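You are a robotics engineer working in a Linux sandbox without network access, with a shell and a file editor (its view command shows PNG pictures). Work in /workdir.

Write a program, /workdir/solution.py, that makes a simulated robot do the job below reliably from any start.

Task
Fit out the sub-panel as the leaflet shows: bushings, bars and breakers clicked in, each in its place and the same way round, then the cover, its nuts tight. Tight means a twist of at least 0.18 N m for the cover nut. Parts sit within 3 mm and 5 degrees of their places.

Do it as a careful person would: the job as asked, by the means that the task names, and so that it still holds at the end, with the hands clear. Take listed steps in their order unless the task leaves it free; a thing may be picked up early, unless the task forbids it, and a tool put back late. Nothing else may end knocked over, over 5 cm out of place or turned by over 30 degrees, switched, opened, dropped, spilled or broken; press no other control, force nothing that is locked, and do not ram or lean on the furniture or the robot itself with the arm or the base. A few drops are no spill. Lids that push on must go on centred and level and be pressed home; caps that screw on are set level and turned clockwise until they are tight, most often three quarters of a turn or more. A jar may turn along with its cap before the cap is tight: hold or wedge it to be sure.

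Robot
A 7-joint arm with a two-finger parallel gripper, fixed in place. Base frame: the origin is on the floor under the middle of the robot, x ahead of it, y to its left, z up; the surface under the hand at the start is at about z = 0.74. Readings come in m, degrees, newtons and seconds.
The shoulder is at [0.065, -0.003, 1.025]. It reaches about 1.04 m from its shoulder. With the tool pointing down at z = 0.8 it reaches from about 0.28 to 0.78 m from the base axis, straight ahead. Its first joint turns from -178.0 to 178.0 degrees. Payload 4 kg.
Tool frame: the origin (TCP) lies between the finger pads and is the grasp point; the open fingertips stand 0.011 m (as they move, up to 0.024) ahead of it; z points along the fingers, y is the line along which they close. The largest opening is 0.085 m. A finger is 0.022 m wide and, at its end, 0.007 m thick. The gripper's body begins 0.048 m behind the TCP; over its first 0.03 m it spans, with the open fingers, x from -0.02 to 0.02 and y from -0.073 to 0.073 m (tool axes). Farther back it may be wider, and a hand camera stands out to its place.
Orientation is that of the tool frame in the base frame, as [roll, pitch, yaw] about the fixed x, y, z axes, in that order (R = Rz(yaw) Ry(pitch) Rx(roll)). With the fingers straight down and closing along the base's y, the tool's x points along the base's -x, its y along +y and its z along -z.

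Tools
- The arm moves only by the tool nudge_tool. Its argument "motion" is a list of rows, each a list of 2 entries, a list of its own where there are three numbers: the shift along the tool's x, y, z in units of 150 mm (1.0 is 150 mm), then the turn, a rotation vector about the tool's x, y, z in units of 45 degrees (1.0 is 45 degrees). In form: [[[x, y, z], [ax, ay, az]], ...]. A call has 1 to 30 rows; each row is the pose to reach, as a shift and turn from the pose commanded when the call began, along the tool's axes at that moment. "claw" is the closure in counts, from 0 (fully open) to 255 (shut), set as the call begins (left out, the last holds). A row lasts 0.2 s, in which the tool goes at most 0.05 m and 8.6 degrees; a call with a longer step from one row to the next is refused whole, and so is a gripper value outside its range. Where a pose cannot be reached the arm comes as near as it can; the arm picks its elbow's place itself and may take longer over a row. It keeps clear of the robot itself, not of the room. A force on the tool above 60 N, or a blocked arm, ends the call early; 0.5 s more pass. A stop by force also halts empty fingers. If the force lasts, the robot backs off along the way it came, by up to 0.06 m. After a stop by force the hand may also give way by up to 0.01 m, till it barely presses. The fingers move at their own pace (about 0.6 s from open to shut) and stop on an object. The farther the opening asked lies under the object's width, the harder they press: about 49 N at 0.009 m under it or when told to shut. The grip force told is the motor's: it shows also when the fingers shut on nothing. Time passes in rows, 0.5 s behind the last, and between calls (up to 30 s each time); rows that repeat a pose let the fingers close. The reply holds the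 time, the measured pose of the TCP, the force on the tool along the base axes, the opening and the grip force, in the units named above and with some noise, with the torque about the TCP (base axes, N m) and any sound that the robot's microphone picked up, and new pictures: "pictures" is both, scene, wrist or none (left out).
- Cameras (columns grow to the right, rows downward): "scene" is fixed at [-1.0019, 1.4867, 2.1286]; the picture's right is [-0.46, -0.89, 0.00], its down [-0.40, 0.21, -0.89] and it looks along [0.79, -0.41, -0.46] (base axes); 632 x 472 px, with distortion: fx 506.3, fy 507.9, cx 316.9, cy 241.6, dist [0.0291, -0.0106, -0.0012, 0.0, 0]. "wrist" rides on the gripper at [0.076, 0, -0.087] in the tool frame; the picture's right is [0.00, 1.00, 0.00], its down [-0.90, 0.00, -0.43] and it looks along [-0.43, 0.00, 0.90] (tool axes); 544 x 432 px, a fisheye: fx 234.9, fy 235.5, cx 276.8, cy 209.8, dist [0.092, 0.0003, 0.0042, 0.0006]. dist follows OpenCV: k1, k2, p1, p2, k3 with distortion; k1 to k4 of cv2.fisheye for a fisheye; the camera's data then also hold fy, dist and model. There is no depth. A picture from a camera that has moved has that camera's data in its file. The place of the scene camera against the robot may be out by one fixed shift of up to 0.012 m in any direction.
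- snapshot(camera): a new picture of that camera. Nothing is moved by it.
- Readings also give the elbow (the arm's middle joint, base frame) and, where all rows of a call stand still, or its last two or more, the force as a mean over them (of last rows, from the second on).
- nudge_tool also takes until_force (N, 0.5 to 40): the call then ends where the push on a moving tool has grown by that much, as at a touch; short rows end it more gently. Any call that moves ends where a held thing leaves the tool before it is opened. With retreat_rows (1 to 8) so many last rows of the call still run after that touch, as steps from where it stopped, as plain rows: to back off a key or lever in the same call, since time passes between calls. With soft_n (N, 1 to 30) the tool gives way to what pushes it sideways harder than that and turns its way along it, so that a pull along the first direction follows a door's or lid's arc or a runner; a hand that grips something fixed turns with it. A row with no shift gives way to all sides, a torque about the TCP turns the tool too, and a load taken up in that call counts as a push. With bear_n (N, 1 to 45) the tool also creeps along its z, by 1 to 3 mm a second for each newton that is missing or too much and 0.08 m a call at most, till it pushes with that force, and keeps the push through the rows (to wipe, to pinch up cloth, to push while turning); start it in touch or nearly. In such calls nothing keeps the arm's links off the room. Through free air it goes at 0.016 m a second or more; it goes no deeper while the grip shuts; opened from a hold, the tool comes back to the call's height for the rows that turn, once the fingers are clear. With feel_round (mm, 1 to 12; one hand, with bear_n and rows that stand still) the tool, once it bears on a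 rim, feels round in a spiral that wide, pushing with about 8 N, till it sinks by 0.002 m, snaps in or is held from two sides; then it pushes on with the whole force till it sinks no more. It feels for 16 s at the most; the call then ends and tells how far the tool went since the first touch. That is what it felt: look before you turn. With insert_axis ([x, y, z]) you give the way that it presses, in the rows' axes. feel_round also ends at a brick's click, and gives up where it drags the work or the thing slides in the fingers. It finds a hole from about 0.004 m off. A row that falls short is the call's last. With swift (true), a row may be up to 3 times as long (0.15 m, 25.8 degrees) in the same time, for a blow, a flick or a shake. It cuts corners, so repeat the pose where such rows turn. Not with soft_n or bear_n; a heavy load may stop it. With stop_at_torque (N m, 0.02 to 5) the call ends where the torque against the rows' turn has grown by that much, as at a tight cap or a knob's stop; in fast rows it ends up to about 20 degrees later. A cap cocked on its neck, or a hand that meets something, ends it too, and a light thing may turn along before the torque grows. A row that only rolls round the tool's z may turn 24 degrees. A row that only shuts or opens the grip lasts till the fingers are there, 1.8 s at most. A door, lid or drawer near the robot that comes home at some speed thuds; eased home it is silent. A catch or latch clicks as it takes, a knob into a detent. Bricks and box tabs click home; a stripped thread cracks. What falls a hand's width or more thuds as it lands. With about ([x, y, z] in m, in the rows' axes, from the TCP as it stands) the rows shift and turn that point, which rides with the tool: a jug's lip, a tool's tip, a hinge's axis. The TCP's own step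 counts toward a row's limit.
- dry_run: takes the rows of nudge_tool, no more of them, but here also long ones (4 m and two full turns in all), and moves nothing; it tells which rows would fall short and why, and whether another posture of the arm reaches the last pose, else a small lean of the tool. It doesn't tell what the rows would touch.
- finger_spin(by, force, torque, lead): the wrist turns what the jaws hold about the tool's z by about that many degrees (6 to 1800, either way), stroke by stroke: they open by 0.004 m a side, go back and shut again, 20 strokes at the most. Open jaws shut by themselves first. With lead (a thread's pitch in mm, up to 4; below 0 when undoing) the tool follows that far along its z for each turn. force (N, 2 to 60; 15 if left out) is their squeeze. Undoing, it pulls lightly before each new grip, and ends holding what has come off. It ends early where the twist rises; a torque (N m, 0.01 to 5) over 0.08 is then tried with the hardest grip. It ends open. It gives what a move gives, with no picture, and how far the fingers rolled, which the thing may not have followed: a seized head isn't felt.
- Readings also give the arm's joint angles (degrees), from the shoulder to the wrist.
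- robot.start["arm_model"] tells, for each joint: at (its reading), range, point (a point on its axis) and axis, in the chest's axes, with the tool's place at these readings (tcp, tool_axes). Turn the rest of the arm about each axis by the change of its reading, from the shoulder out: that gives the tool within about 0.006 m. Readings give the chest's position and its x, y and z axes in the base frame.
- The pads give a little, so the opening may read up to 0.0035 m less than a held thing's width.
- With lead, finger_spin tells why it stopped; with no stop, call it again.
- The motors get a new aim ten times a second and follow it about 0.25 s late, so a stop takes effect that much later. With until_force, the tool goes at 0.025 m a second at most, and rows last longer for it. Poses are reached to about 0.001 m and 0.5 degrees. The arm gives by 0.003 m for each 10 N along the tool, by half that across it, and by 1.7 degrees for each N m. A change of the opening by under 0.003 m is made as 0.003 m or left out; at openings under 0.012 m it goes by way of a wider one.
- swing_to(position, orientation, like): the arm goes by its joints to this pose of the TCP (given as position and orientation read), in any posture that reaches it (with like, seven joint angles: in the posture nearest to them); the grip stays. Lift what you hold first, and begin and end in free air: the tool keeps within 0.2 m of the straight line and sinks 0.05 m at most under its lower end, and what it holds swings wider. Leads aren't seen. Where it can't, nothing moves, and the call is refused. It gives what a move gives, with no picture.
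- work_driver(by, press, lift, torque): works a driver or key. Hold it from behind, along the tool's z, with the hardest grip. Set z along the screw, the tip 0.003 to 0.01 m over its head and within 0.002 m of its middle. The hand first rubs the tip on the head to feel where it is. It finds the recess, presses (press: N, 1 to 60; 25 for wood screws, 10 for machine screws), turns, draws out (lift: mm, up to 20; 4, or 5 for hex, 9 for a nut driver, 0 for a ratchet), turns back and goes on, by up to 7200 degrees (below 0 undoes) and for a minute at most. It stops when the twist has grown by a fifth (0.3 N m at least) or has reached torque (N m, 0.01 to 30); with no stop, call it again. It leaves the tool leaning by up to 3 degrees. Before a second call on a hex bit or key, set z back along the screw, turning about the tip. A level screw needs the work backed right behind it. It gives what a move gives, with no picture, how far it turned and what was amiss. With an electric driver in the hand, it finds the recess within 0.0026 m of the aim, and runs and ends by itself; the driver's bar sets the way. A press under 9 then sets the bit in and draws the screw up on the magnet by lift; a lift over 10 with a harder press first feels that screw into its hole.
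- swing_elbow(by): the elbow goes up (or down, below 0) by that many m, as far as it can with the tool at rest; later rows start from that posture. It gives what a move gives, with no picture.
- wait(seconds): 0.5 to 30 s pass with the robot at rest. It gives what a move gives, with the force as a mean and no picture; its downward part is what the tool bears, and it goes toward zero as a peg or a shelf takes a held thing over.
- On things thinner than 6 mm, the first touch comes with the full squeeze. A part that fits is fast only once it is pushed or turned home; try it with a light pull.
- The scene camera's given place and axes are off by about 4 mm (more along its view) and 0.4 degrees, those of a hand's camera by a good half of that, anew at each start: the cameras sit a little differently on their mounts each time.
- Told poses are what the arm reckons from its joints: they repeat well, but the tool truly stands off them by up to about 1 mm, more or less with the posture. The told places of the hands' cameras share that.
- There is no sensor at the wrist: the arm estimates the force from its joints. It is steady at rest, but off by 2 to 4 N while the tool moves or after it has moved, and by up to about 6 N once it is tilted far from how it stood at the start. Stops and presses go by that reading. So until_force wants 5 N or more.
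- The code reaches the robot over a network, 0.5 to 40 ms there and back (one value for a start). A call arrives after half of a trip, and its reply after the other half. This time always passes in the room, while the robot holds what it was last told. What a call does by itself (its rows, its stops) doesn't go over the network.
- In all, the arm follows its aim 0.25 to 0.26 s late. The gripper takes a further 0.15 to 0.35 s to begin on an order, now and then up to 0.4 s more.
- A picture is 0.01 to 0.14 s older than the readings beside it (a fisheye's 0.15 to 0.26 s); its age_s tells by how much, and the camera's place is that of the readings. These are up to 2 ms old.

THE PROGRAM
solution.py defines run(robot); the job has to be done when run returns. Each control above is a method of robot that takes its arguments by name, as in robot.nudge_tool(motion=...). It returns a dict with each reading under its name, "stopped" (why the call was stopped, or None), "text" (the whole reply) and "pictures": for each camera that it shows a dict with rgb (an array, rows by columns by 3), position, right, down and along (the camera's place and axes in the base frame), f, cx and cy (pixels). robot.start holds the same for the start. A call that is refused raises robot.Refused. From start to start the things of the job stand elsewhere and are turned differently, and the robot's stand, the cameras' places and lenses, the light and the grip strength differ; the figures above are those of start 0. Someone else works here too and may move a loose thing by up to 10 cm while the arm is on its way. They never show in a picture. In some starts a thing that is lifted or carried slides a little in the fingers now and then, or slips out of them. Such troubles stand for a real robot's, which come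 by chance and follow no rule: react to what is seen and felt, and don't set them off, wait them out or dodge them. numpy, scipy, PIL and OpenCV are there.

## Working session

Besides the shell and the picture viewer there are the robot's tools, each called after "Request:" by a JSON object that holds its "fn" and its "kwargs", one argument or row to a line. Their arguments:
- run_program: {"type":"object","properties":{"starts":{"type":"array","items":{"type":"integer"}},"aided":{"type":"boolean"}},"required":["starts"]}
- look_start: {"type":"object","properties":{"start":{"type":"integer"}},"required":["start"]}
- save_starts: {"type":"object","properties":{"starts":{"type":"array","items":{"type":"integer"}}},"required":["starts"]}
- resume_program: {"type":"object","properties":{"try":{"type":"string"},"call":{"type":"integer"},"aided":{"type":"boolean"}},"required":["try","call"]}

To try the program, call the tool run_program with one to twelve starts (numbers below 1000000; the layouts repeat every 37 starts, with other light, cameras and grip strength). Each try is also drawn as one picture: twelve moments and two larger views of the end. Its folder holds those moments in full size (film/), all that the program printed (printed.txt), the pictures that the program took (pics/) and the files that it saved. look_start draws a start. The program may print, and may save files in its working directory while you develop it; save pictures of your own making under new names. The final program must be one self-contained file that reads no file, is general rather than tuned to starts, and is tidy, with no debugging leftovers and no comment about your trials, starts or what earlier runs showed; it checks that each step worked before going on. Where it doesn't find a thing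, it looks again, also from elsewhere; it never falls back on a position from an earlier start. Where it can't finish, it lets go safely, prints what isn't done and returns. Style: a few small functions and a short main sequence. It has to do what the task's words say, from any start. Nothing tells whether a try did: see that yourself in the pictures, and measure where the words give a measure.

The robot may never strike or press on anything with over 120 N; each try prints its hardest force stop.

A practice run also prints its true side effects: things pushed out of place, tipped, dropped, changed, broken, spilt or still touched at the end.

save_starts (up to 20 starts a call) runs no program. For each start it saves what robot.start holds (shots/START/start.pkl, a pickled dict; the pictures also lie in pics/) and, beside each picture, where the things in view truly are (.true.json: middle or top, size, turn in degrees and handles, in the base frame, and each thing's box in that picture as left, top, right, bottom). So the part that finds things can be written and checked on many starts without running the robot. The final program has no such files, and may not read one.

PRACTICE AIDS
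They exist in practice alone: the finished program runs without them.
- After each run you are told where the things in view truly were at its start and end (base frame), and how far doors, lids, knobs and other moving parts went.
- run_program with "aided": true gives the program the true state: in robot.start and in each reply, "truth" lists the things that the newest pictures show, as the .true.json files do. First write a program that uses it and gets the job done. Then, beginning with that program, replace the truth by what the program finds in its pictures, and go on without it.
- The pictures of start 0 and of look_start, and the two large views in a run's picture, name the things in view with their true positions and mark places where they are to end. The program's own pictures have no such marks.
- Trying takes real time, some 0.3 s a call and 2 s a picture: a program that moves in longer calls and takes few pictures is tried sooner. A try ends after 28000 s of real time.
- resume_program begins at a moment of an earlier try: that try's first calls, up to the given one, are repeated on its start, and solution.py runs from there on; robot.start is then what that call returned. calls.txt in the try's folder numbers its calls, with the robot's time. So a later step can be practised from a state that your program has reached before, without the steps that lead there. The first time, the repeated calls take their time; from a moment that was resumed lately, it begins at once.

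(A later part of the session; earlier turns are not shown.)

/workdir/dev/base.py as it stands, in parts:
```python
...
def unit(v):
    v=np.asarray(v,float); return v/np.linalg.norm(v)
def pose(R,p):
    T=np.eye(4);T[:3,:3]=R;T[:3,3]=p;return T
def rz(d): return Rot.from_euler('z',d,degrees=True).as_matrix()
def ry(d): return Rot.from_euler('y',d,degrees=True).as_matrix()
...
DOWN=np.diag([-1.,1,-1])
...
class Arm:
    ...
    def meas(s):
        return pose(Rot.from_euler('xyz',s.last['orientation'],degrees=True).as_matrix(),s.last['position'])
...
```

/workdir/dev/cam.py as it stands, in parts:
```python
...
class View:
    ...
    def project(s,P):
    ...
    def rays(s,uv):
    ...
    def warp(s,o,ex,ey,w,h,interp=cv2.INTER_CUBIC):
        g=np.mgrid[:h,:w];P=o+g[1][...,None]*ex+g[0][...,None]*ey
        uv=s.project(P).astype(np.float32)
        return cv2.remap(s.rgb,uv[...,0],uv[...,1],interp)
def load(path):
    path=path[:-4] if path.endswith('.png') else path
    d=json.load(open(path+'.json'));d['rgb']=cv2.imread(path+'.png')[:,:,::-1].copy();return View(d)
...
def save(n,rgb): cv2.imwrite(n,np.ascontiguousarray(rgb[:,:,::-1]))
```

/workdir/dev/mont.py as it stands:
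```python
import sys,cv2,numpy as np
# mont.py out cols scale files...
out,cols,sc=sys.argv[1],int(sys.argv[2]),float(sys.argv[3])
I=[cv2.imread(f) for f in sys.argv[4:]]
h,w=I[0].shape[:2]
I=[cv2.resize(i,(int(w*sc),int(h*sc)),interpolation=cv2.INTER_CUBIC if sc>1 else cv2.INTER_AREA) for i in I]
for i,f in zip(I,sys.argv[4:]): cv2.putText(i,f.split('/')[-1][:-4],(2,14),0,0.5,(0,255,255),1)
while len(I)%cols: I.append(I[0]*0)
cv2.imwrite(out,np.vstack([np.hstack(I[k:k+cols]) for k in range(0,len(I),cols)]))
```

View /workdir/tmp/a.png

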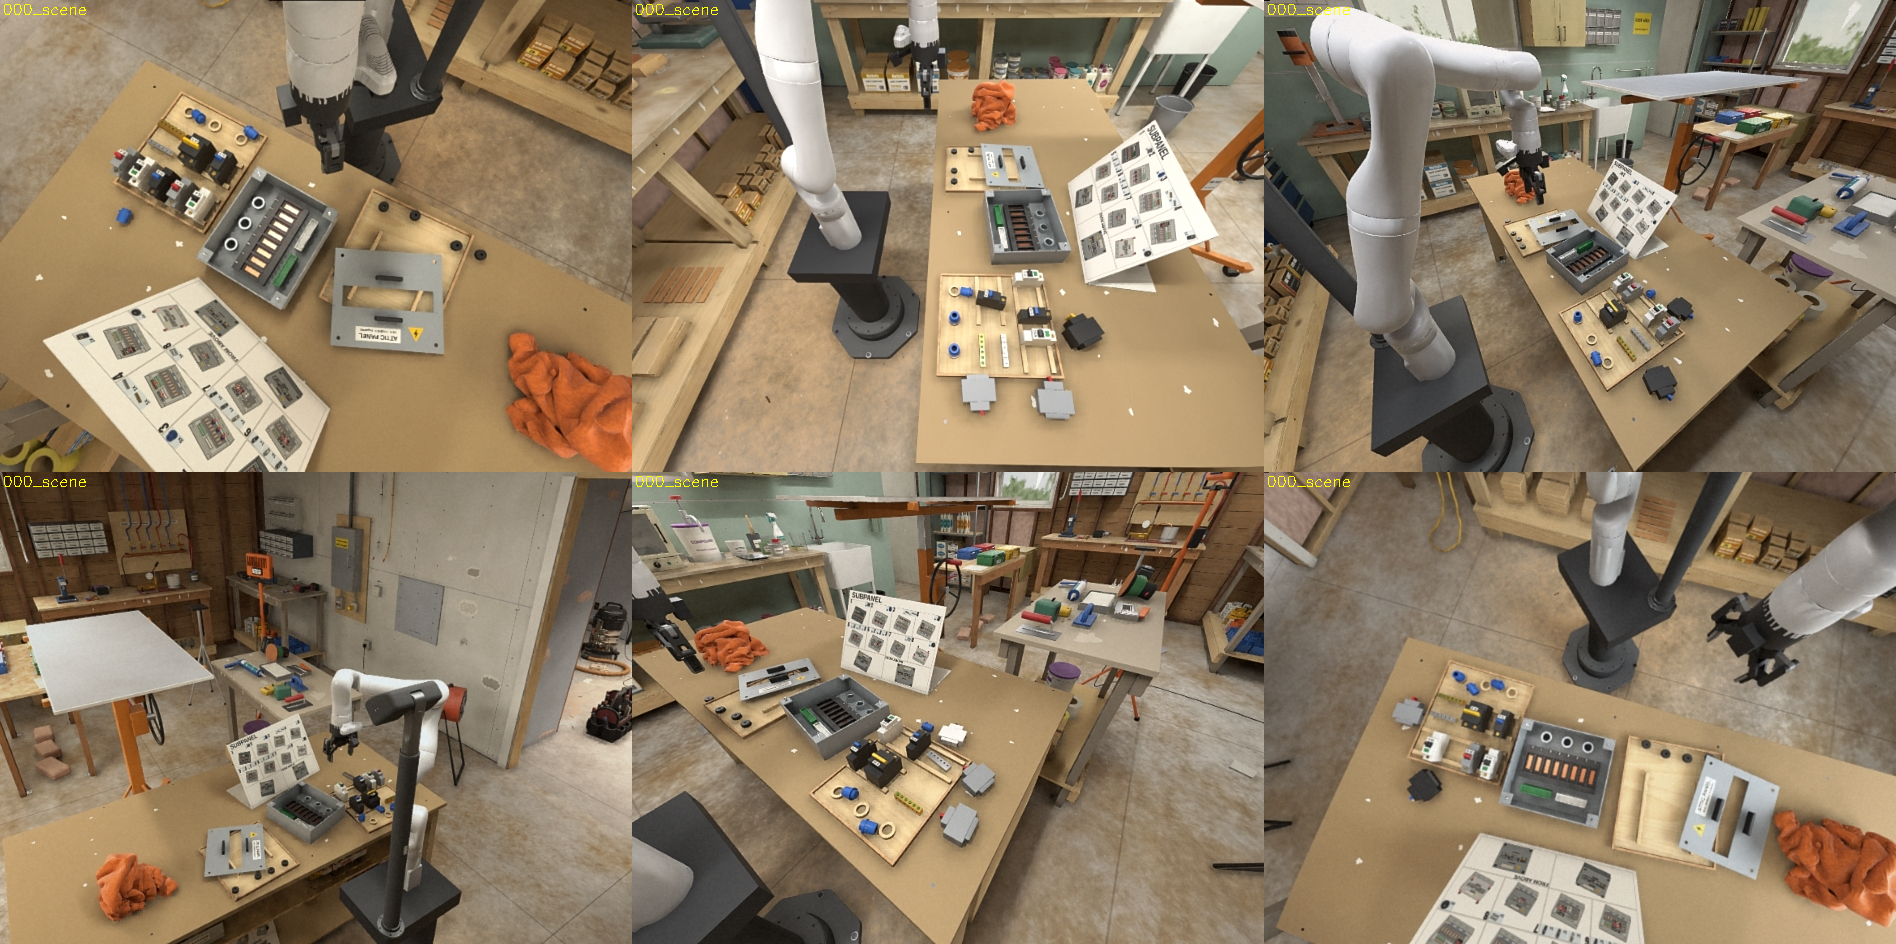

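```bash
cd /workdir; cat >> dev/base.py <<'E'
class Kin:
    def __init__(s,start):
        m=start['arm_model'];C=np.array(start['chest axes']).T;o=np.array(start['chest position'])
        s.q0=np.radians(m['at']);s.lim=np.radians(m['range']);s.pt=np.array(m['point'])@C.T+o
        s.ax=np.array([unit(a) for a in m['axis']])@C.T
        s.T0=pose(Rot.from_euler('xyz',start['orientation'],degrees=True).as_matrix(),start['position'])
    def fk(s,q):
        T=np.eye(4);P=[];A=[]
        Rs=Rot.from_rotvec(s.ax*(q-s.q0)[:,None]).as_matrix()
        for R,p,a in zip(Rs,s.pt,s.ax):
            P.append(T[:3,:3]@p+T[:3,3]);A.append(T[:3,:3]@a)
            T=T@pose(R,p-R@p)
        return T@s.T0,np.array(P),np.array(A)
    def ik(s,T,q=None):
        if q is None:
            az=np.arctan2(T[1,3],T[0,3]-.06);q=np.array([az,.6,0,1.3,0,1.1,0])
            F=s.fk(q)[0];q[6]=-np.arctan2(F[:3,1]@T[:3,0],F[:3,0]@T[:3,0])
        q=q.copy();idx=[0,1,3,4,5,6]
        for _ in range(40):
            F,P,A=s.fk(q)
            e=np.r_[T[:3,3]-F[:3,3],0.3*Rot.from_matrix(T[:3,:3]@F[:3,:3].T).as_rotvec()]
            if np.linalg.norm(e)<1e-4: break
            J=np.vstack([np.cross(A,F[:3,3]-P).T,0.3*A.T])[:,idx]
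            d=np.linalg.solve(J.T@J+1e-4*np.eye(6),J.T@e);q[idx]+=d*min(1,.5/abs(d).max())
            q[:6]=np.clip(q[:6],s.lim[:6,0],s.lim[:6,1])
        q[6]=(q[6]+np.pi)%(2*np.pi)-np.pi
        return q,np.linalg.norm(e)
def follow(a,poses,**kw):
    rows=[]
    for i in range(0,len(poses),26):
        part=poses[i:i+26];rows=[]
        for T in part:
            D=np.linalg.inv(a.cmd)@T;rows.append([list(D[:3,3]/.15),list(Rot.from_matrix(D[:3,:3]).as_rotvec(degrees=True)/45)])
        last=i+26>=len(poses)
        a.last=a.r.nudge_tool(motion=rows+([rows[-1]]*2 if last else []),**(kw if last else {}))
        a.cmd=part[-1]
        e=np.linalg.inv(a.cmd)@a.meas()
        if a.last['stopped'] or np.linalg.norm(e[:3,3])>0.003 or np.linalg.norm(Rot.from_matrix(e[:3,:3]).as_rotvec())>.03:
            print('short',a.last['text']);a.cmd=a.meas();return False
    return True
def travel(a,k,T,zsafe,**kw):
    q1,err=k.ik(T)
    if err>1e-3 or abs(q1[6])>np.radians(172): print('unreachable',T[:3,3],err,np.degrees(q1).round());return False
    q0=np.radians(a.last['joint angles'])
    A=a.cmd.copy();A[2,3]=max(A[2,3],zsafe);B=T.copy();B[2,3]=max(B[2,3],zsafe)
    P=[]
    def line(U,V):
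        n=int(np.ceil(np.linalg.norm(U[:3,3]-V[:3,3])/.045));return [pose(V[:3,:3],U[:3,3]+(V[:3,3]-U[:3,3])*i/n) for i in range(1,n+1)]
    P+=line(a.cmd,A)
    Rs=[k.fk(q0+(q1-q0)*t)[0][:3,:3] for t in np.linspace(0,1,41)]
    ang=max(np.degrees(Rot.from_matrix(Rs[i].T@Rs[i+1]).magnitude()) for i in range(40))*40
    n=int(max(1,np.ceil(ang/7),np.ceil(np.linalg.norm(A[:3,3]-B[:3,3])/.045)))
    P+=[pose(k.fk(q0+(q1-q0)*i/n)[0][:3,:3] if i<n else B[:3,:3],A[:3,3]+(B[:3,3]-A[:3,3])*i/n) for i in range(1,n+1)]
    P+=line(B,T)
    ok=follow(a,P,**kw)
    print(np.degrees(q1).round(),a.last['joint angles'])
    return ok
def home(a,k):
    T=pose(rz(-40)@DOWN,[.42,.12,1.08]);T=pose(rz(50)@DOWN,[.42,.12,1.08]) if a.last['joint angles'][6]<0 else T
    q,_=k.ik(T)
    a.last=a.r.swing_to(position=list(T[:3,3]),orientation=list(Rot.from_matrix(T[:3,:3]).as_euler('xyz',degrees=True)),like=list(np.degrees(q)));a.cmd=T
    print(np.degrees(q).round(),a.last['text'])
E
cat > dev/ex3.py <<'E'
def run(robot):
    a=Arm(robot);k=Kin(robot.start);home(a,k)
    def look(p,yaw,tilt=0,zsafe=0.9):
        travel(a,k,pose(rz(yaw)@ry(-tilt)@DOWN,p),zsafe,pictures='wrist')
    C=np.array([.608,.07,0])
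    def u(y): return np.array([np.cos(np.radians(y)),np.sin(np.radians(y)),0])
    for y in (-35,-80,-125,-170,145,100,55):
        look(C+u(y)*.02+[0,0,.87],y,-8 if abs(y)<130 else 0)
    for y,p in ((100,(.55,.12)),(100,(.56,.02)),(100,(.65,.14)),(100,(.66,.06)),(-80,(.66,.01)),(-80,(.65,.1)),(-80,(.56,.0)),(-80,(.55,.09)),(-170,(.53,.06))):
        look([*p,.845],y,-10,.87)
    for c,z,ys in (((.508,-.19),.86,(-40,-90,-135,180,135,90,45)),((.615,-.15),.86,(45,100,170,-110)),((.71,-.232),.81,(-100,-170,120)),((.634,-.395),.81,(140,-150,-80,30)),((.42,-.28),.81,(20,90,160,-120)),((.529,-.394),.80,(-100,170,60))):
        for y in ys: look(np.array([*c,z])+u(y)*.035,y,0,.88)
    for y in (-20,-70,-150,120,70): look(np.array([.53,.44,.86])+u(y)*.03,y,-10,.9)
    for y in (90,180): look(np.array([.41,.38,.79])+u(y)*.03,y,0,.85)
E
cat dev/base.py dev/ex3.py > solution.py
```

```text
(no output)
```

Request:
{"fn": "run_program", "kwargs": {
  "starts": [1]
}}

```text
start 1: the program ran to its end; ended at 180 s after 52 calls; force stops 0; side effects: none; picture: runs/006_start1/film.png
truly, at the start (base frame, m): sub-panel can middle [0.608, 0.07, 0.781], turned -80.0 degrees; panel cover middle [0.557, 0.466, 0.769], turned 32.0 degrees; double breaker middle [0.508, -0.203, 0.787], turned -90.0 degrees; lighting breaker middle [0.617, -0.299, 0.787], turned -137.0 degrees; cover nut middle [0.395, 0.458, 0.753], turned -80.0 degrees; arc fault breaker middle [0.615, -0.121, 0.787], turned -90.0 degrees; outlet breaker middle [0.634, -0.395, 0.756], turned -90.0 degrees; lighting breaker middle [0.508, -0.127, 0.787], turned -90.0 degrees; cable bushing middle [0.412, -0.305, 0.764], turned -90.0 degrees; outlet breaker middle [0.615, -0.173, 0.787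], turned -90.0 degrees; arc fault breaker middle [0.71, -0.232, 0.756], turned 0.0 degrees; ground bar middle [0.48, -0.303, 0.756], turned -90.0 degrees; neutral bar middle [0.436, -0.238, 0.752], turned 67.0 degrees; cable bushing middle [0.529, -0.394, 0.753], turned 129.0 degrees; cable bushing middle [0.388, -0.251, 0.759], turned -8.0 degrees; cover nut middle [0.413, 0.352, 0.753], turned -135.0 degrees
truly, at the end (base frame, m): sub-panel can middle [0.608, 0.07, 0.781], turned -80.0 degrees; panel cover middle [0.557, 0.466, 0.769], turned 32.0 degrees; double breaker middle [0.508, -0.203, 0.787], turned -90.0 degrees; lighting breaker middle [0.618, -0.299, 0.787], turned -136.0 degrees; cover nut middle [0.395, 0.458, 0.753], turned -80.0 degrees; arc fault breaker middle [0.615, -0.121, 0.787], turned -90.0 degrees; outlet breaker middle [0.634, -0.395, 0.756], turned -90.0 degrees; lighting breaker middle [0.508, -0.127, 0.787], turned -90.0 degrees; cable bushing middle [0.412, -0.305, 0.764], turned -90.0 degrees; outlet breaker middle [0.615, -0.173, 0.787], turned -90.0 degrees; arc fault breaker middle [0.71, -0.232, 0.756], turned 0.0 degrees; ground bar middle [0.48, -0.303, 0.756], turned -90.0 degrees; neutral bar middle [0.436, -0.238, 0.752], turned 67.0 degrees; cable bushing middle [0.529, -0.394, 0.753], turned 129.0 degrees; cable bushing middle [0.388, -0.251, 0.759], turned -8.0 degrees; cover nut middle [0.413, 0.352, 0.753], turned -135.0 degrees
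65.5, 26.7, 42.1, -24.9, 76.2, 77.3]
short t: 110.1
position: [0.6372, -0.4272, 0.8792]
orientation: [180.0, 0.4, 97.5]
force: [-0.9, -0.5, 0.0]
torque: [0.08, -0.14, -0.14]
width: 0.085
grasp_force: 0.0
joint angles: [-36.0, 76.1, 34.2, 1.2, -33.8, 102.6, 134.2]
elbow: [0.3869, -0.2459, 1.1221]
out of reach, approached as far as the arm can: row 14 (row 14: joint 4 at its end (1 is at the shoulder); short by 0.004 m and 3.0 degrees)
joints allow a turn about the tool's z of: [310.0, -40.0]
chest position: [0.0, 0.0, 1.0245]
chest axes: [[1.0, 0.0, 0.0], [0.0, 1.0, 0.0], [0.0, 0.0, 1.0]]
[-37.  76.   0.  16.  -0.  88. 137.] [-36.0, 76.1, 34.2, 1.2, -33.8, 102.6, 134.2]
[ -32.   72.    0.   24.   -0.   84. -118.] [-24.0, 73.6, 44.9, 26.2, -43.0, 87.2, -107.6]
[ -34.   39.    0.   99.   -0.   42. -126.] [-6.0, 45.9, 46.4, 99.9, -41.1, 52.8, -90.0]
[-34.  35.   0. 107.   0.  38. -56.] [-14.8, 37.4, 29.2, 108.1, -27.1, 41.4, -30.3]
[-39.  34.   0. 109.   0.  36.  19.] [-30.9, 34.4, 12.6, 109.9, -12.1, 37.0, 31.1]
[-42.  38.   0. 102.  -0.  41. 102.] [-45.6, 37.9, -4.7, 101.6, 4.1, 40.7, 98.8]
[-43.  57.   0.  61.  -0.  62. 123.] [-47.1, 57.2, -9.4, 60.9, 8.6, 62.3, 117.9]
[-42.  51.   0.  75.   0.  55.  32.] [-36.7, 50.8, 10.3, 74.9, -10.3, 55.1, 39.4]
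[-37.  54.   0.  68.   0.  59. -83.] [-20.8, 56.9, 34.7, 68.6, -32.3, 63.8, -62.8]
[ 37.  63.   0.  36.  -8.  86. 124.] [29.3, 65.4, -29.4, 35.6, 17.6, 86.9, 114.6]
[ 36.  51.   0.  62. -11.  64.  79.] [26.1, 52.9, -22.1, 61.8, 8.9, 64.1, 67.2]
[ 45.  44.   0.  77.   3.  49. -17.] [46.3, 43.9, 2.4, 77.0, 1.2, 49.4, -15.5]
[  50.   59.    0.   44.   10.   80. -112.] [58.3, 59.8, 24.9, 45.3, -11.7, 80.0, -102.4]
short t: 172.6
position: [0.5372, 0.4671, 0.9026]
orientation: [-179.6, -9.7, -104.6]
force: [-0.1, 0.7, 0.2]
torque: [-0.19, -0.13, -0.01]
width: 0.085
grasp_force: 0.0
joint angles: [47.2, 74.3, 27.8, 2.2, -22.1, 112.0, -149.1]
elbow: [0.34, 0.2931, 1.136]
out of reach, approached as far as the arm can: row 10 (row 10: joint 4 at its end (1 is at the shoulder); short by 0.003 m and 5.0 degrees)
joints allow a turn about the tool's z of: [20.0, -320.0]
chest position: [0.0, 0.0, 1.0245]
chest axes: [[1.0, 0.0, 0.0], [0.0, 1.0, 0.0], [0.0, 0.0, 1.0]]
[  46.   75.    0.    9.    4.  105. -155.] [47.2, 74.3, 27.8, 2.2, -22.1, 112.0, -149.1]
[  49.   47.    0.   86.   -0.   48. -139.] [62.2, 48.2, 22.4, 86.2, -22.1, 50.1, -122.3]
[ 50.  43.   0.  95.   0.  42. -50.] [50.1, 42.8, 0.6, 95.3, -0.8, 41.9, -49.1]
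```

```bash
cd /workdir; ls runs/006_start1/pics/*wrist.png | xargs -n1 basename | tr '\n' ' '; F=$(ls runs/006_start1/pics/*wrist.png | sed -n 2,17p); python3 dev/mont.py tmp/a.png 4 0.9 $F
```

```text
000_wrist.png 003_wrist.png 004_wrist.png 006_wrist.png 007_wrist.png 009_wrist.png 010_wrist.png 012_wrist.png 013_wrist.png 015_wrist.png 016_wrist.png 017_wrist.png 021_wrist.png 022_wrist.png 023_wrist.png 025_wrist.png 026_wrist.png 028_wrist.png 030_wrist.png 031_wrist.png 033_wrist.png 034_wrist.png 036_wrist.png 037_wrist.png 039_wrist.png 040_wrist.png 042_wrist.png 043_wrist.png 045_wrist.png 046_wrist.png 048_wrist.png 049_wrist.png 051_wrist.png 052_wrist.png 055_wrist.png 057_wrist.png 058_wrist.png 060_wrist.png 061_wrist.png 063_wrist.png 064_wrist.png 065_wrist.png 068_wrist.png 070_wrist.png 071_wrist.png 072_wrist.png 074_wrist.png 075_wrist.png 076_wrist.png 
```

View /workdir/tmp/a.png

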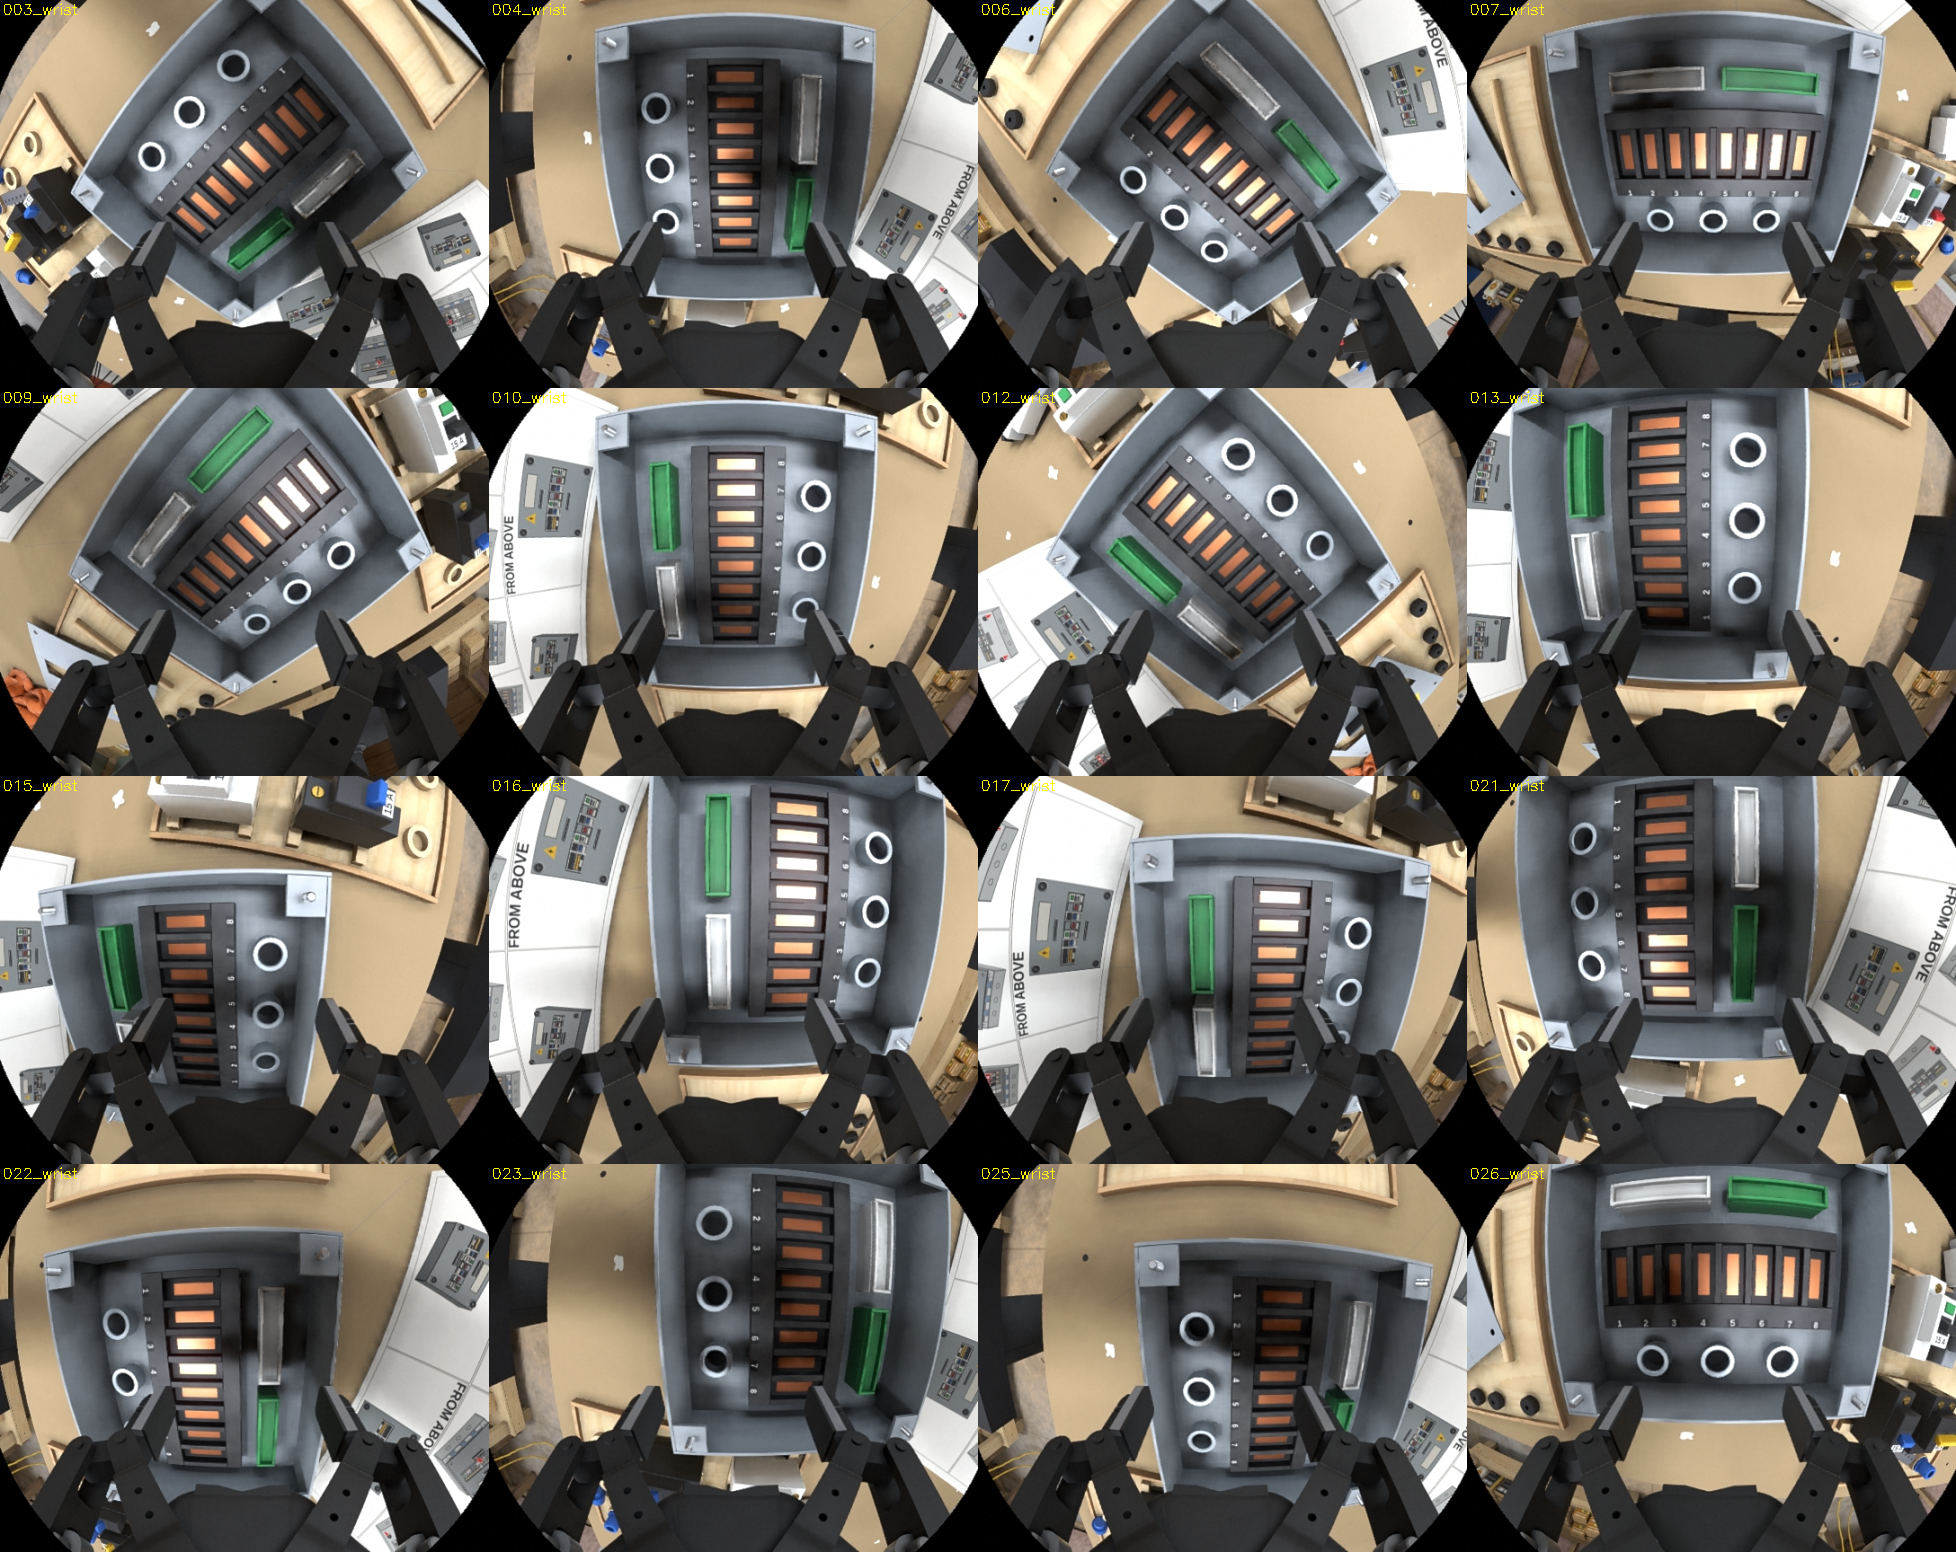

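```bash
cd /workdir/dev; cat > ba.py <<'E'
from cam import *
import glob,pickle,sys
from scipy.spatial.transform import Rotation as Rot
from scipy.optimize import least_squares
def matches(V,maxd=0.25):
    sift=cv2.SIFT_create(contrastThreshold=0.02,enable_precise_upscale=True)
    F=[]
    for v in V:
        m=np.zeros(v.rgb.shape[:2],np.uint8);cv2.circle(m,(277,210),255,255,-1);m[240:,:200]=0;m[240:,350:]=0;m[345:]=0
        k,d=sift.detectAndCompute(cv2.cvtColor(v.rgb,cv2.COLOR_RGB2GRAY),m)
        F.append((np.array([p.pt for p in k]),d))
    M=[]
    bf=cv2.BFMatcher()
    for i in range(len(V)):
        for j in range(i):
            if not 0.02<np.linalg.norm(V[i].p-V[j].p)<maxd: continue
            mm=[a for a,b in bf.knnMatch(F[i][1],F[j][1],2) if a.distance<.7*b.distance]
            if len(mm)<5: continue
            a=F[i][0][[m.queryIdx for m in mm]];b=F[j][0][[m.trainIdx for m in mm]]
            M.append((i,j,a,b))
    return M
def corrected(v,x):
    import copy
    w=copy.copy(v);w.p=v.p+v.R@x[:3];w.R=v.R@Rot.from_rotvec(x[3:6]).as_matrix()
    if len(x)>6: w.f=v.f*(1+x[6]);w.c=v.c+x[7:9]*100;w.k=v.k+[x[9],0,0,0]
    return w
def res(x,V,M):
    W=[corrected(v,x) for v in V];r=[]
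    for i,j,a,b in M:
        da=W[i].rays(a);db=W[j].rays(b);t=W[j].p-W[i].p
        n1=np.cross(t,db);n2=np.cross(t,da);e=(da*n1).sum(1)
        r.append(235*e/np.sqrt((n1**2).sum(1)+(n2**2).sum(1)))
    return np.concatenate(r)
def calib(V,n=6):
    M=matches(V);x=np.zeros(n)
    for sc in (3,1,.4):
        x=least_squares(res,x,args=(V,M),loss='cauchy',f_scale=sc,x_scale=0.001).x
    r=res(x,V,M);print(len(r),'med',np.median(abs(r)),'was',np.median(abs(res(x*0,V,M))),np.round(x[:3]*1000,2),np.round(np.degrees(x[3:6]),3),x[6:])
    return x
if __name__=='__main__':
    fs=sorted(glob.glob(sys.argv[1]+'/pics/*wrist.png'));V=[load(f) for f in fs]
    x=calib(V);calib(V,10)
    pickle.dump({f.split('/')[-1][:3]:corrected(v,x) for f,v in zip(fs,V)},open(sys.argv[2],'wb'))
E
time python3 ba.py ../runs/006_start1 ../tmp/v6.pkl
```

```text
Still running in the background as job /tmp/bash_jobs.1000/1db5d14c3341 (pid 1443).
```

```bash
top -bn1 | head -12; cat /tmp/bash_jobs.1000/1db5d14c3341/stdout
```

```text
top - 23:22:29 up 25 min,  0 users,  load average: 1.14, 0.98, 0.55
Tasks: 82 total, 2 running, 80 sleep, 0 d-sleep, 0 stopped, 0 zombie
%Cpu(s): 50.0 us,  0.0 sy,  0.0 ni, 50.0 id,  0.0 wa,  0.0 hi,  0.0 si,  0.0 st 
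MiB Mem :   3984.7 total,   3688.6 free,    370.5 used,     98.8 buff/cache     
MiB Swap:      0.0 total,      0.0 free,      0.0 used.   3614.2 avail Mem 

  PID USER      PR  NI    VIRT    RES    SHR S  %CPU  %MEM     TIME+ COMMAND
 1446 agent     20   0  678652 185272  57300 R  99.3   4.5  10:35.85 python3.13
    1 root      10 -10   65024  13000  10136 S   0.0   0.3   0:03.77 process_a+
    2 root      20   0       0      0      0 S   0.0   0.0   0:00.00 kthreadd
    3 root      20   0       0      0      0 S   0.0   0.0   0:00.00 pool_work+
    4 root       0 -20       0      0      0 I   0.0   0.0   0:00.00 kworker/R+
```

```bash
kill -- -$(cat /tmp/bash_jobs.1000/1db5d14c3341/pid); cd /workdir/dev; cat > ba.py <<'E'
from cam import *
import glob,pickle,sys,copy
from scipy.spatial.transform import Rotation as Rot
def matches(V,maxd=0.25):
    sift=cv2.SIFT_create(contrastThreshold=0.02,enable_precise_upscale=True)
    F=[]
    for v in V:
        m=np.zeros(v.rgb.shape[:2],np.uint8);cv2.circle(m,(277,210),255,255,-1);m[240:,:200]=0;m[240:,350:]=0;m[345:]=0
        k,d=sift.detectAndCompute(cv2.cvtColor(v.rgb,cv2.COLOR_RGB2GRAY),m)
        F.append((np.array([p.pt for p in k]),d))
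    I=[];J=[];A=[];B=[]
    bf=cv2.BFMatcher()
    for i in range(len(V)):
        for j in range(i):
            if not 0.02<np.linalg.norm(V[i].p-V[j].p)<maxd: continue
            mm=[a for a,b in bf.knnMatch(F[i][1],F[j][1],2) if a.distance<.7*b.distance]
            if len(mm)<5: continue
            A+=list(F[i][0][[m.queryIdx for m in mm]]);B+=list(F[j][0][[m.trainIdx for m in mm]]);I+=[i]*len(mm);J+=[j]*len(mm)
    return [np.array(k) for k in (I,J,A,B)]
def corrected(v,x):
    w=copy.copy(v);w.p=v.p+v.R@x[:3];w.R=v.R@Rot.from_rotvec(x[3:6]).as_matrix()
    if len(x)>6: w.f=v.f*(1+x[6]);w.c=v.c+x[7:9]*100;w.k=v.k+[x[9],0,0,0]
    return w
def res(x,V,M):
    W=[corrected(v,x) for v in V];I,J,A,B=M
    R=np.array([w.R for w in W]);P=np.array([w.p for w in W]);w=copy.copy(W[0]);w.R=np.eye(3)
    da=np.einsum('nij,nj->ni',R[I],w.rays(A));db=np.einsum('nij,nj->ni',R[J],w.rays(B));t=P[J]-P[I]
    n1=np.cross(t,db);n2=np.cross(t,da);e=(da*n1).sum(1)
    return 235*e/np.sqrt((n1**2).sum(1)+(n2**2).sum(1))
def calib(V,n=6,M=None):
    M=M or matches(V);x=np.zeros(n)
    for sc in (3,3,2,1,1,.5,.5,.4,.4,.4,.4,.4):
        r=res(x,V,M);Jm=np.array([(res(x+d,V,M)-r)/1e-6 for d in np.eye(n)*1e-6]).T
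        w=1/(1+(r/sc)**2)**2;x=x-np.linalg.solve(Jm.T@(Jm*w[:,None])+np.eye(n)*1e3,Jm.T@(w*r)+x*1e3)
    r=res(x,V,M);print(len(r),'med',np.median(abs(r)),'was',np.median(abs(res(x*0,V,M))),np.round(x[:3]*1000,2),np.round(np.degrees(x[3:6]),3),x[6:])
    return x
if __name__=='__main__':
    fs=sorted(glob.glob(sys.argv[1]+'/pics/*wrist.png'));V=[load(f) for f in fs];M=matches(V)
    x=calib(V,6,M);calib(V,10,M)
    pickle.dump({f.split('/')[-1][:3]:corrected(v,x) for f,v in zip(fs,V)},open(sys.argv[2],'wb'))
E
time timeout 300 python3 ba.py ../runs/006_start1 ../tmp/v6.pkl
```

```text
9267 med 9.685569657935655 was 9.83872334339652 [ 2.02 -1.59  1.06] [-0.284  0.166 -0.184] []
9267 med 9.530730046947127 was 9.83872334339652 [ 2.07 -1.41  0.  ] [-0.342  0.202 -0.174] [ 0.0057255   0.0022143   0.00389423 -0.00282444]
real	0m3.872s
user	0m5.089s
sys	0m0.326s
```

```bash
cd /workdir/dev; sed -i "s/print(len(r),'med',np.median(abs(r)),'was',np.median(abs(res(x\*0,V,M)))/print((abs(r)<2).sum(),'med',np.median(abs(r)[abs(r)<2]),'was',np.median(abs(res(x*0,V,M))[abs(r)<2])/" ba.py; python3 ba.py ../runs/006_start1 ../tmp/v6.pkl
cat > sweep.py <<'E'
from cam import *
import pickle
from scipy.spatial.transform import Rotation as Rot
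def valid(uv):
    u,v=uv[...,0],uv[...,1]
    return (np.hypot(u-277,v-210)<262)&(v>2)&((v<235)|((v<345)&(abs(u-277)<75+(v-235)*0.1)))
def ortho(V,o,ex,ey,w,h):
    g=np.mgrid[:h,:w];P=o+g[1][...,None]*ex+g[0][...,None]*ey;out=[]
    for v in V:
        uv=v.project(P).astype(np.float32);im=cv2.remap(v.rgb,uv[...,0],uv[...,1],cv2.INTER_CUBIC).astype(np.float32)
        im[~valid(uv)]=np.nan;out.append(im)
    return np.array(out)
def grid(im,x0,y0,s,step=10):
    im=im.copy();h,w=im.shape[:2]
    for k in range(-300,301,step):
        u=int(round((k/1000-x0)/s));v=int(round((y0-k/1000)/s))
        if 0<=u<w: cv2.line(im,(u,0),(u,8),(255,255,0),1);cv2.putText(im,str(k),(u-10,20),0,.35,(255,255,0),1)
        if 0<=v<h: cv2.line(im,(0,v),(8,v),(255,255,0),1);cv2.putText(im,str(k),(10,v+4),0,.35,(255,255,0),1)
    return im
E
cat > t4.py <<'E'
from sweep import *
import warnings;warnings.simplefilter('ignore')
D=pickle.load(open('../tmp/v6.pkl','rb'));V=[D[k] for k in sorted(D) if '002'<k<'027']
R=Rot.from_euler('z',-80,degrees=True).as_matrix();C=np.array([.608,.07,0.74]);s=.0005
zs=np.arange(0,0.088,0.001);cost=[];ims=[]
for z in zs:
    O=ortho(V,C+R@[-.135,.12,z],R[:,0]*s,-R[:,1]*s,540,480)
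    G=np.log(O.mean(-1)+10);N=np.isnan(G);G0=np.nan_to_num(G,nan=4)
    H=np.array([g-cv2.GaussianBlur(g,(0,0),4) for g in G0]);H=np.array([h/np.sqrt(cv2.GaussianBlur(h*h,(0,0),3)+.03**2) for h in H]);H[N]=np.nan
    m=np.nanmean(H,0);cost.append(cv2.GaussianBlur(np.nan_to_num(m*m),(0,0),2));ims.append(np.nan_to_num(np.nanmedian(O,0)).clip(0,255).astype(np.uint8))
cost=np.array(cost);np.savez('../tmp/sw.npz',cost=cost,ims=np.array(ims))
b=cost.argmax(0);c=cv2.applyColorMap((b*2.9).astype(np.uint8),cv2.COLORMAP_TURBO)[:,:,::-1]*(cost.max(0)>.12)[...,None]
im=np.take_along_axis(np.array(ims),b[None,...,None],0)[0]
save('../tmp/a.png',np.hstack([grid(cv2.resize(x.astype(np.uint8),None,fx=1.6,fy=1.6),-.135,.12,s/1.6,20) for x in (c,im)]))
E
time python3 t4.py
```

```text
3648 med 0.2733947638600041 was 1.5837801136303578 [ 2.02 -1.59  1.06] [-0.284  0.166 -0.184] []
3642 med 0.2684143258856596 was 1.5837801136303578 [ 2.07 -1.41  0.  ] [-0.342  0.202 -0.174] [ 0.0057255   0.0022143   0.00389423 -0.00282444]
real	1m10.830s
user	1m8.685s
sys	0m5.714s
```

View /workdir/tmp/a.png

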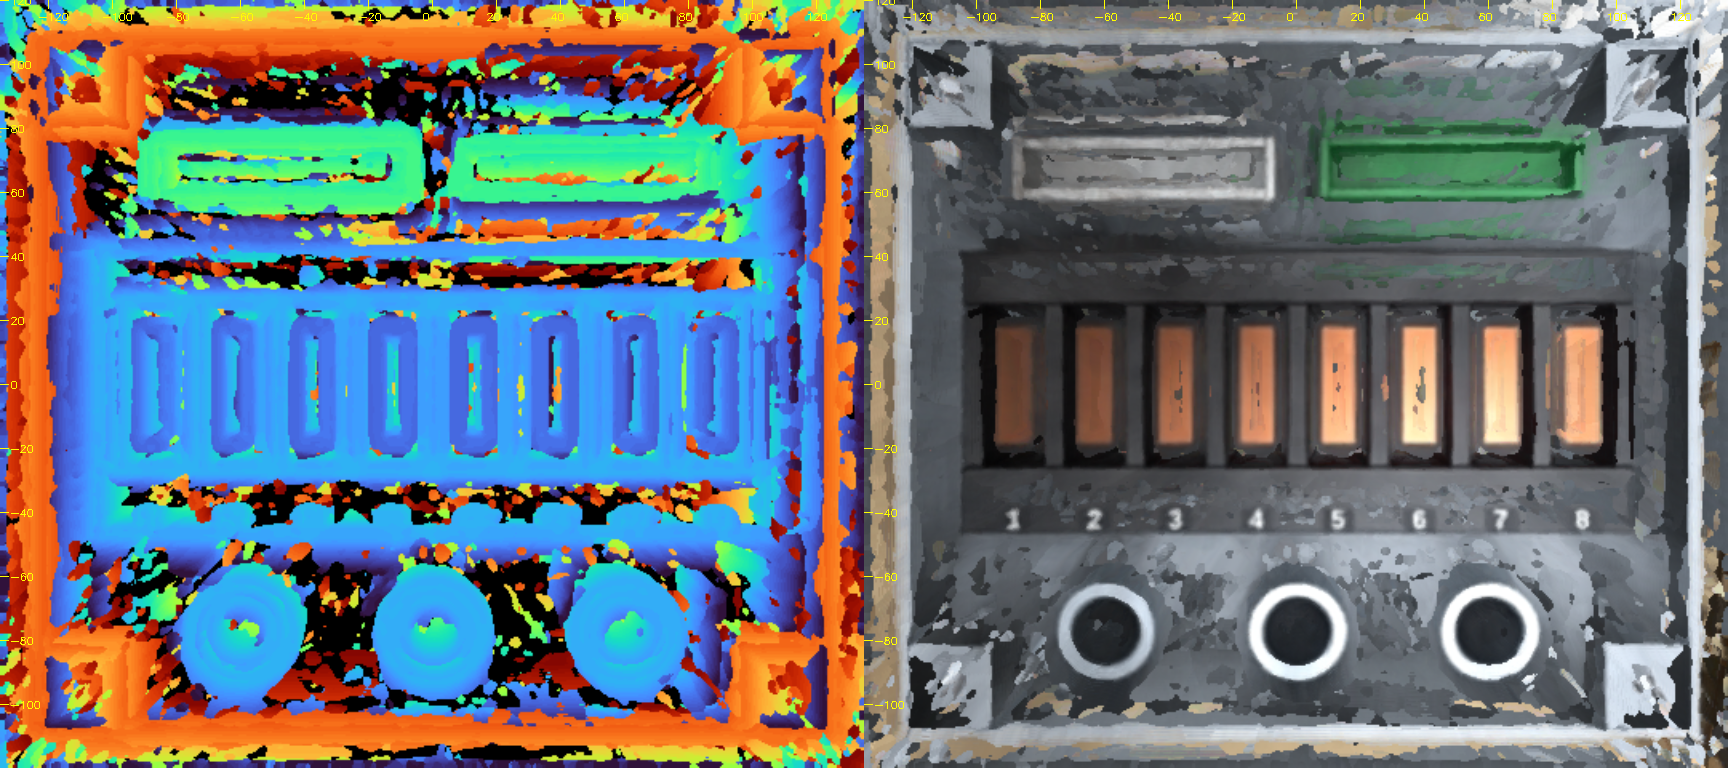

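```bash
cd /workdir/dev; cat >> sweep.py <<'E'
def crop(v,P,half,n=240,up=(0,0,1)):
    a=np.array(P)-v.p;a/=np.linalg.norm(a);r=np.cross(a,up);r/=np.linalg.norm(r);d=np.cross(a,r);s=2*half/n
    return v.warp(np.array(P)-r*half-d*half,r*s,d*s,n,n),(np.array(P)-r*half-d*half,r*s,d*s)
def near(D,P,k):
    L=[(np.linalg.norm(v.p-P),n) for n,v in D.items() if valid(v.project(np.array(P)+np.array([[0,0,0],[.015,0,0],[-.015,0,0],[0,.015,0],[0,-.015,0]]))).all()]
    return [n for _,n in sorted(L)[:k]]
E
cat > t5.py <<'E'
from sweep import *
D=pickle.load(open('../tmp/v6.pkl','rb'));rows=[]
for P,h in (([.508,-.203,.79],.062),([.615,-.147,.79],.062),([.617,-.299,.79],.058),([.71,-.232,.756],.058),([.634,-.395,.756],.058)):
    r=[]
    for n in near(D,P,6):
        im=crop(D[n],P,h,310)[0];cv2.putText(im,n,(2,14),0,.5,(255,0,255));r.append(im)
    rows.append(np.hstack(r))
save('../tmp/a.png',np.vstack(rows))
E
python3 t5.py
```

```text
(no output)
```

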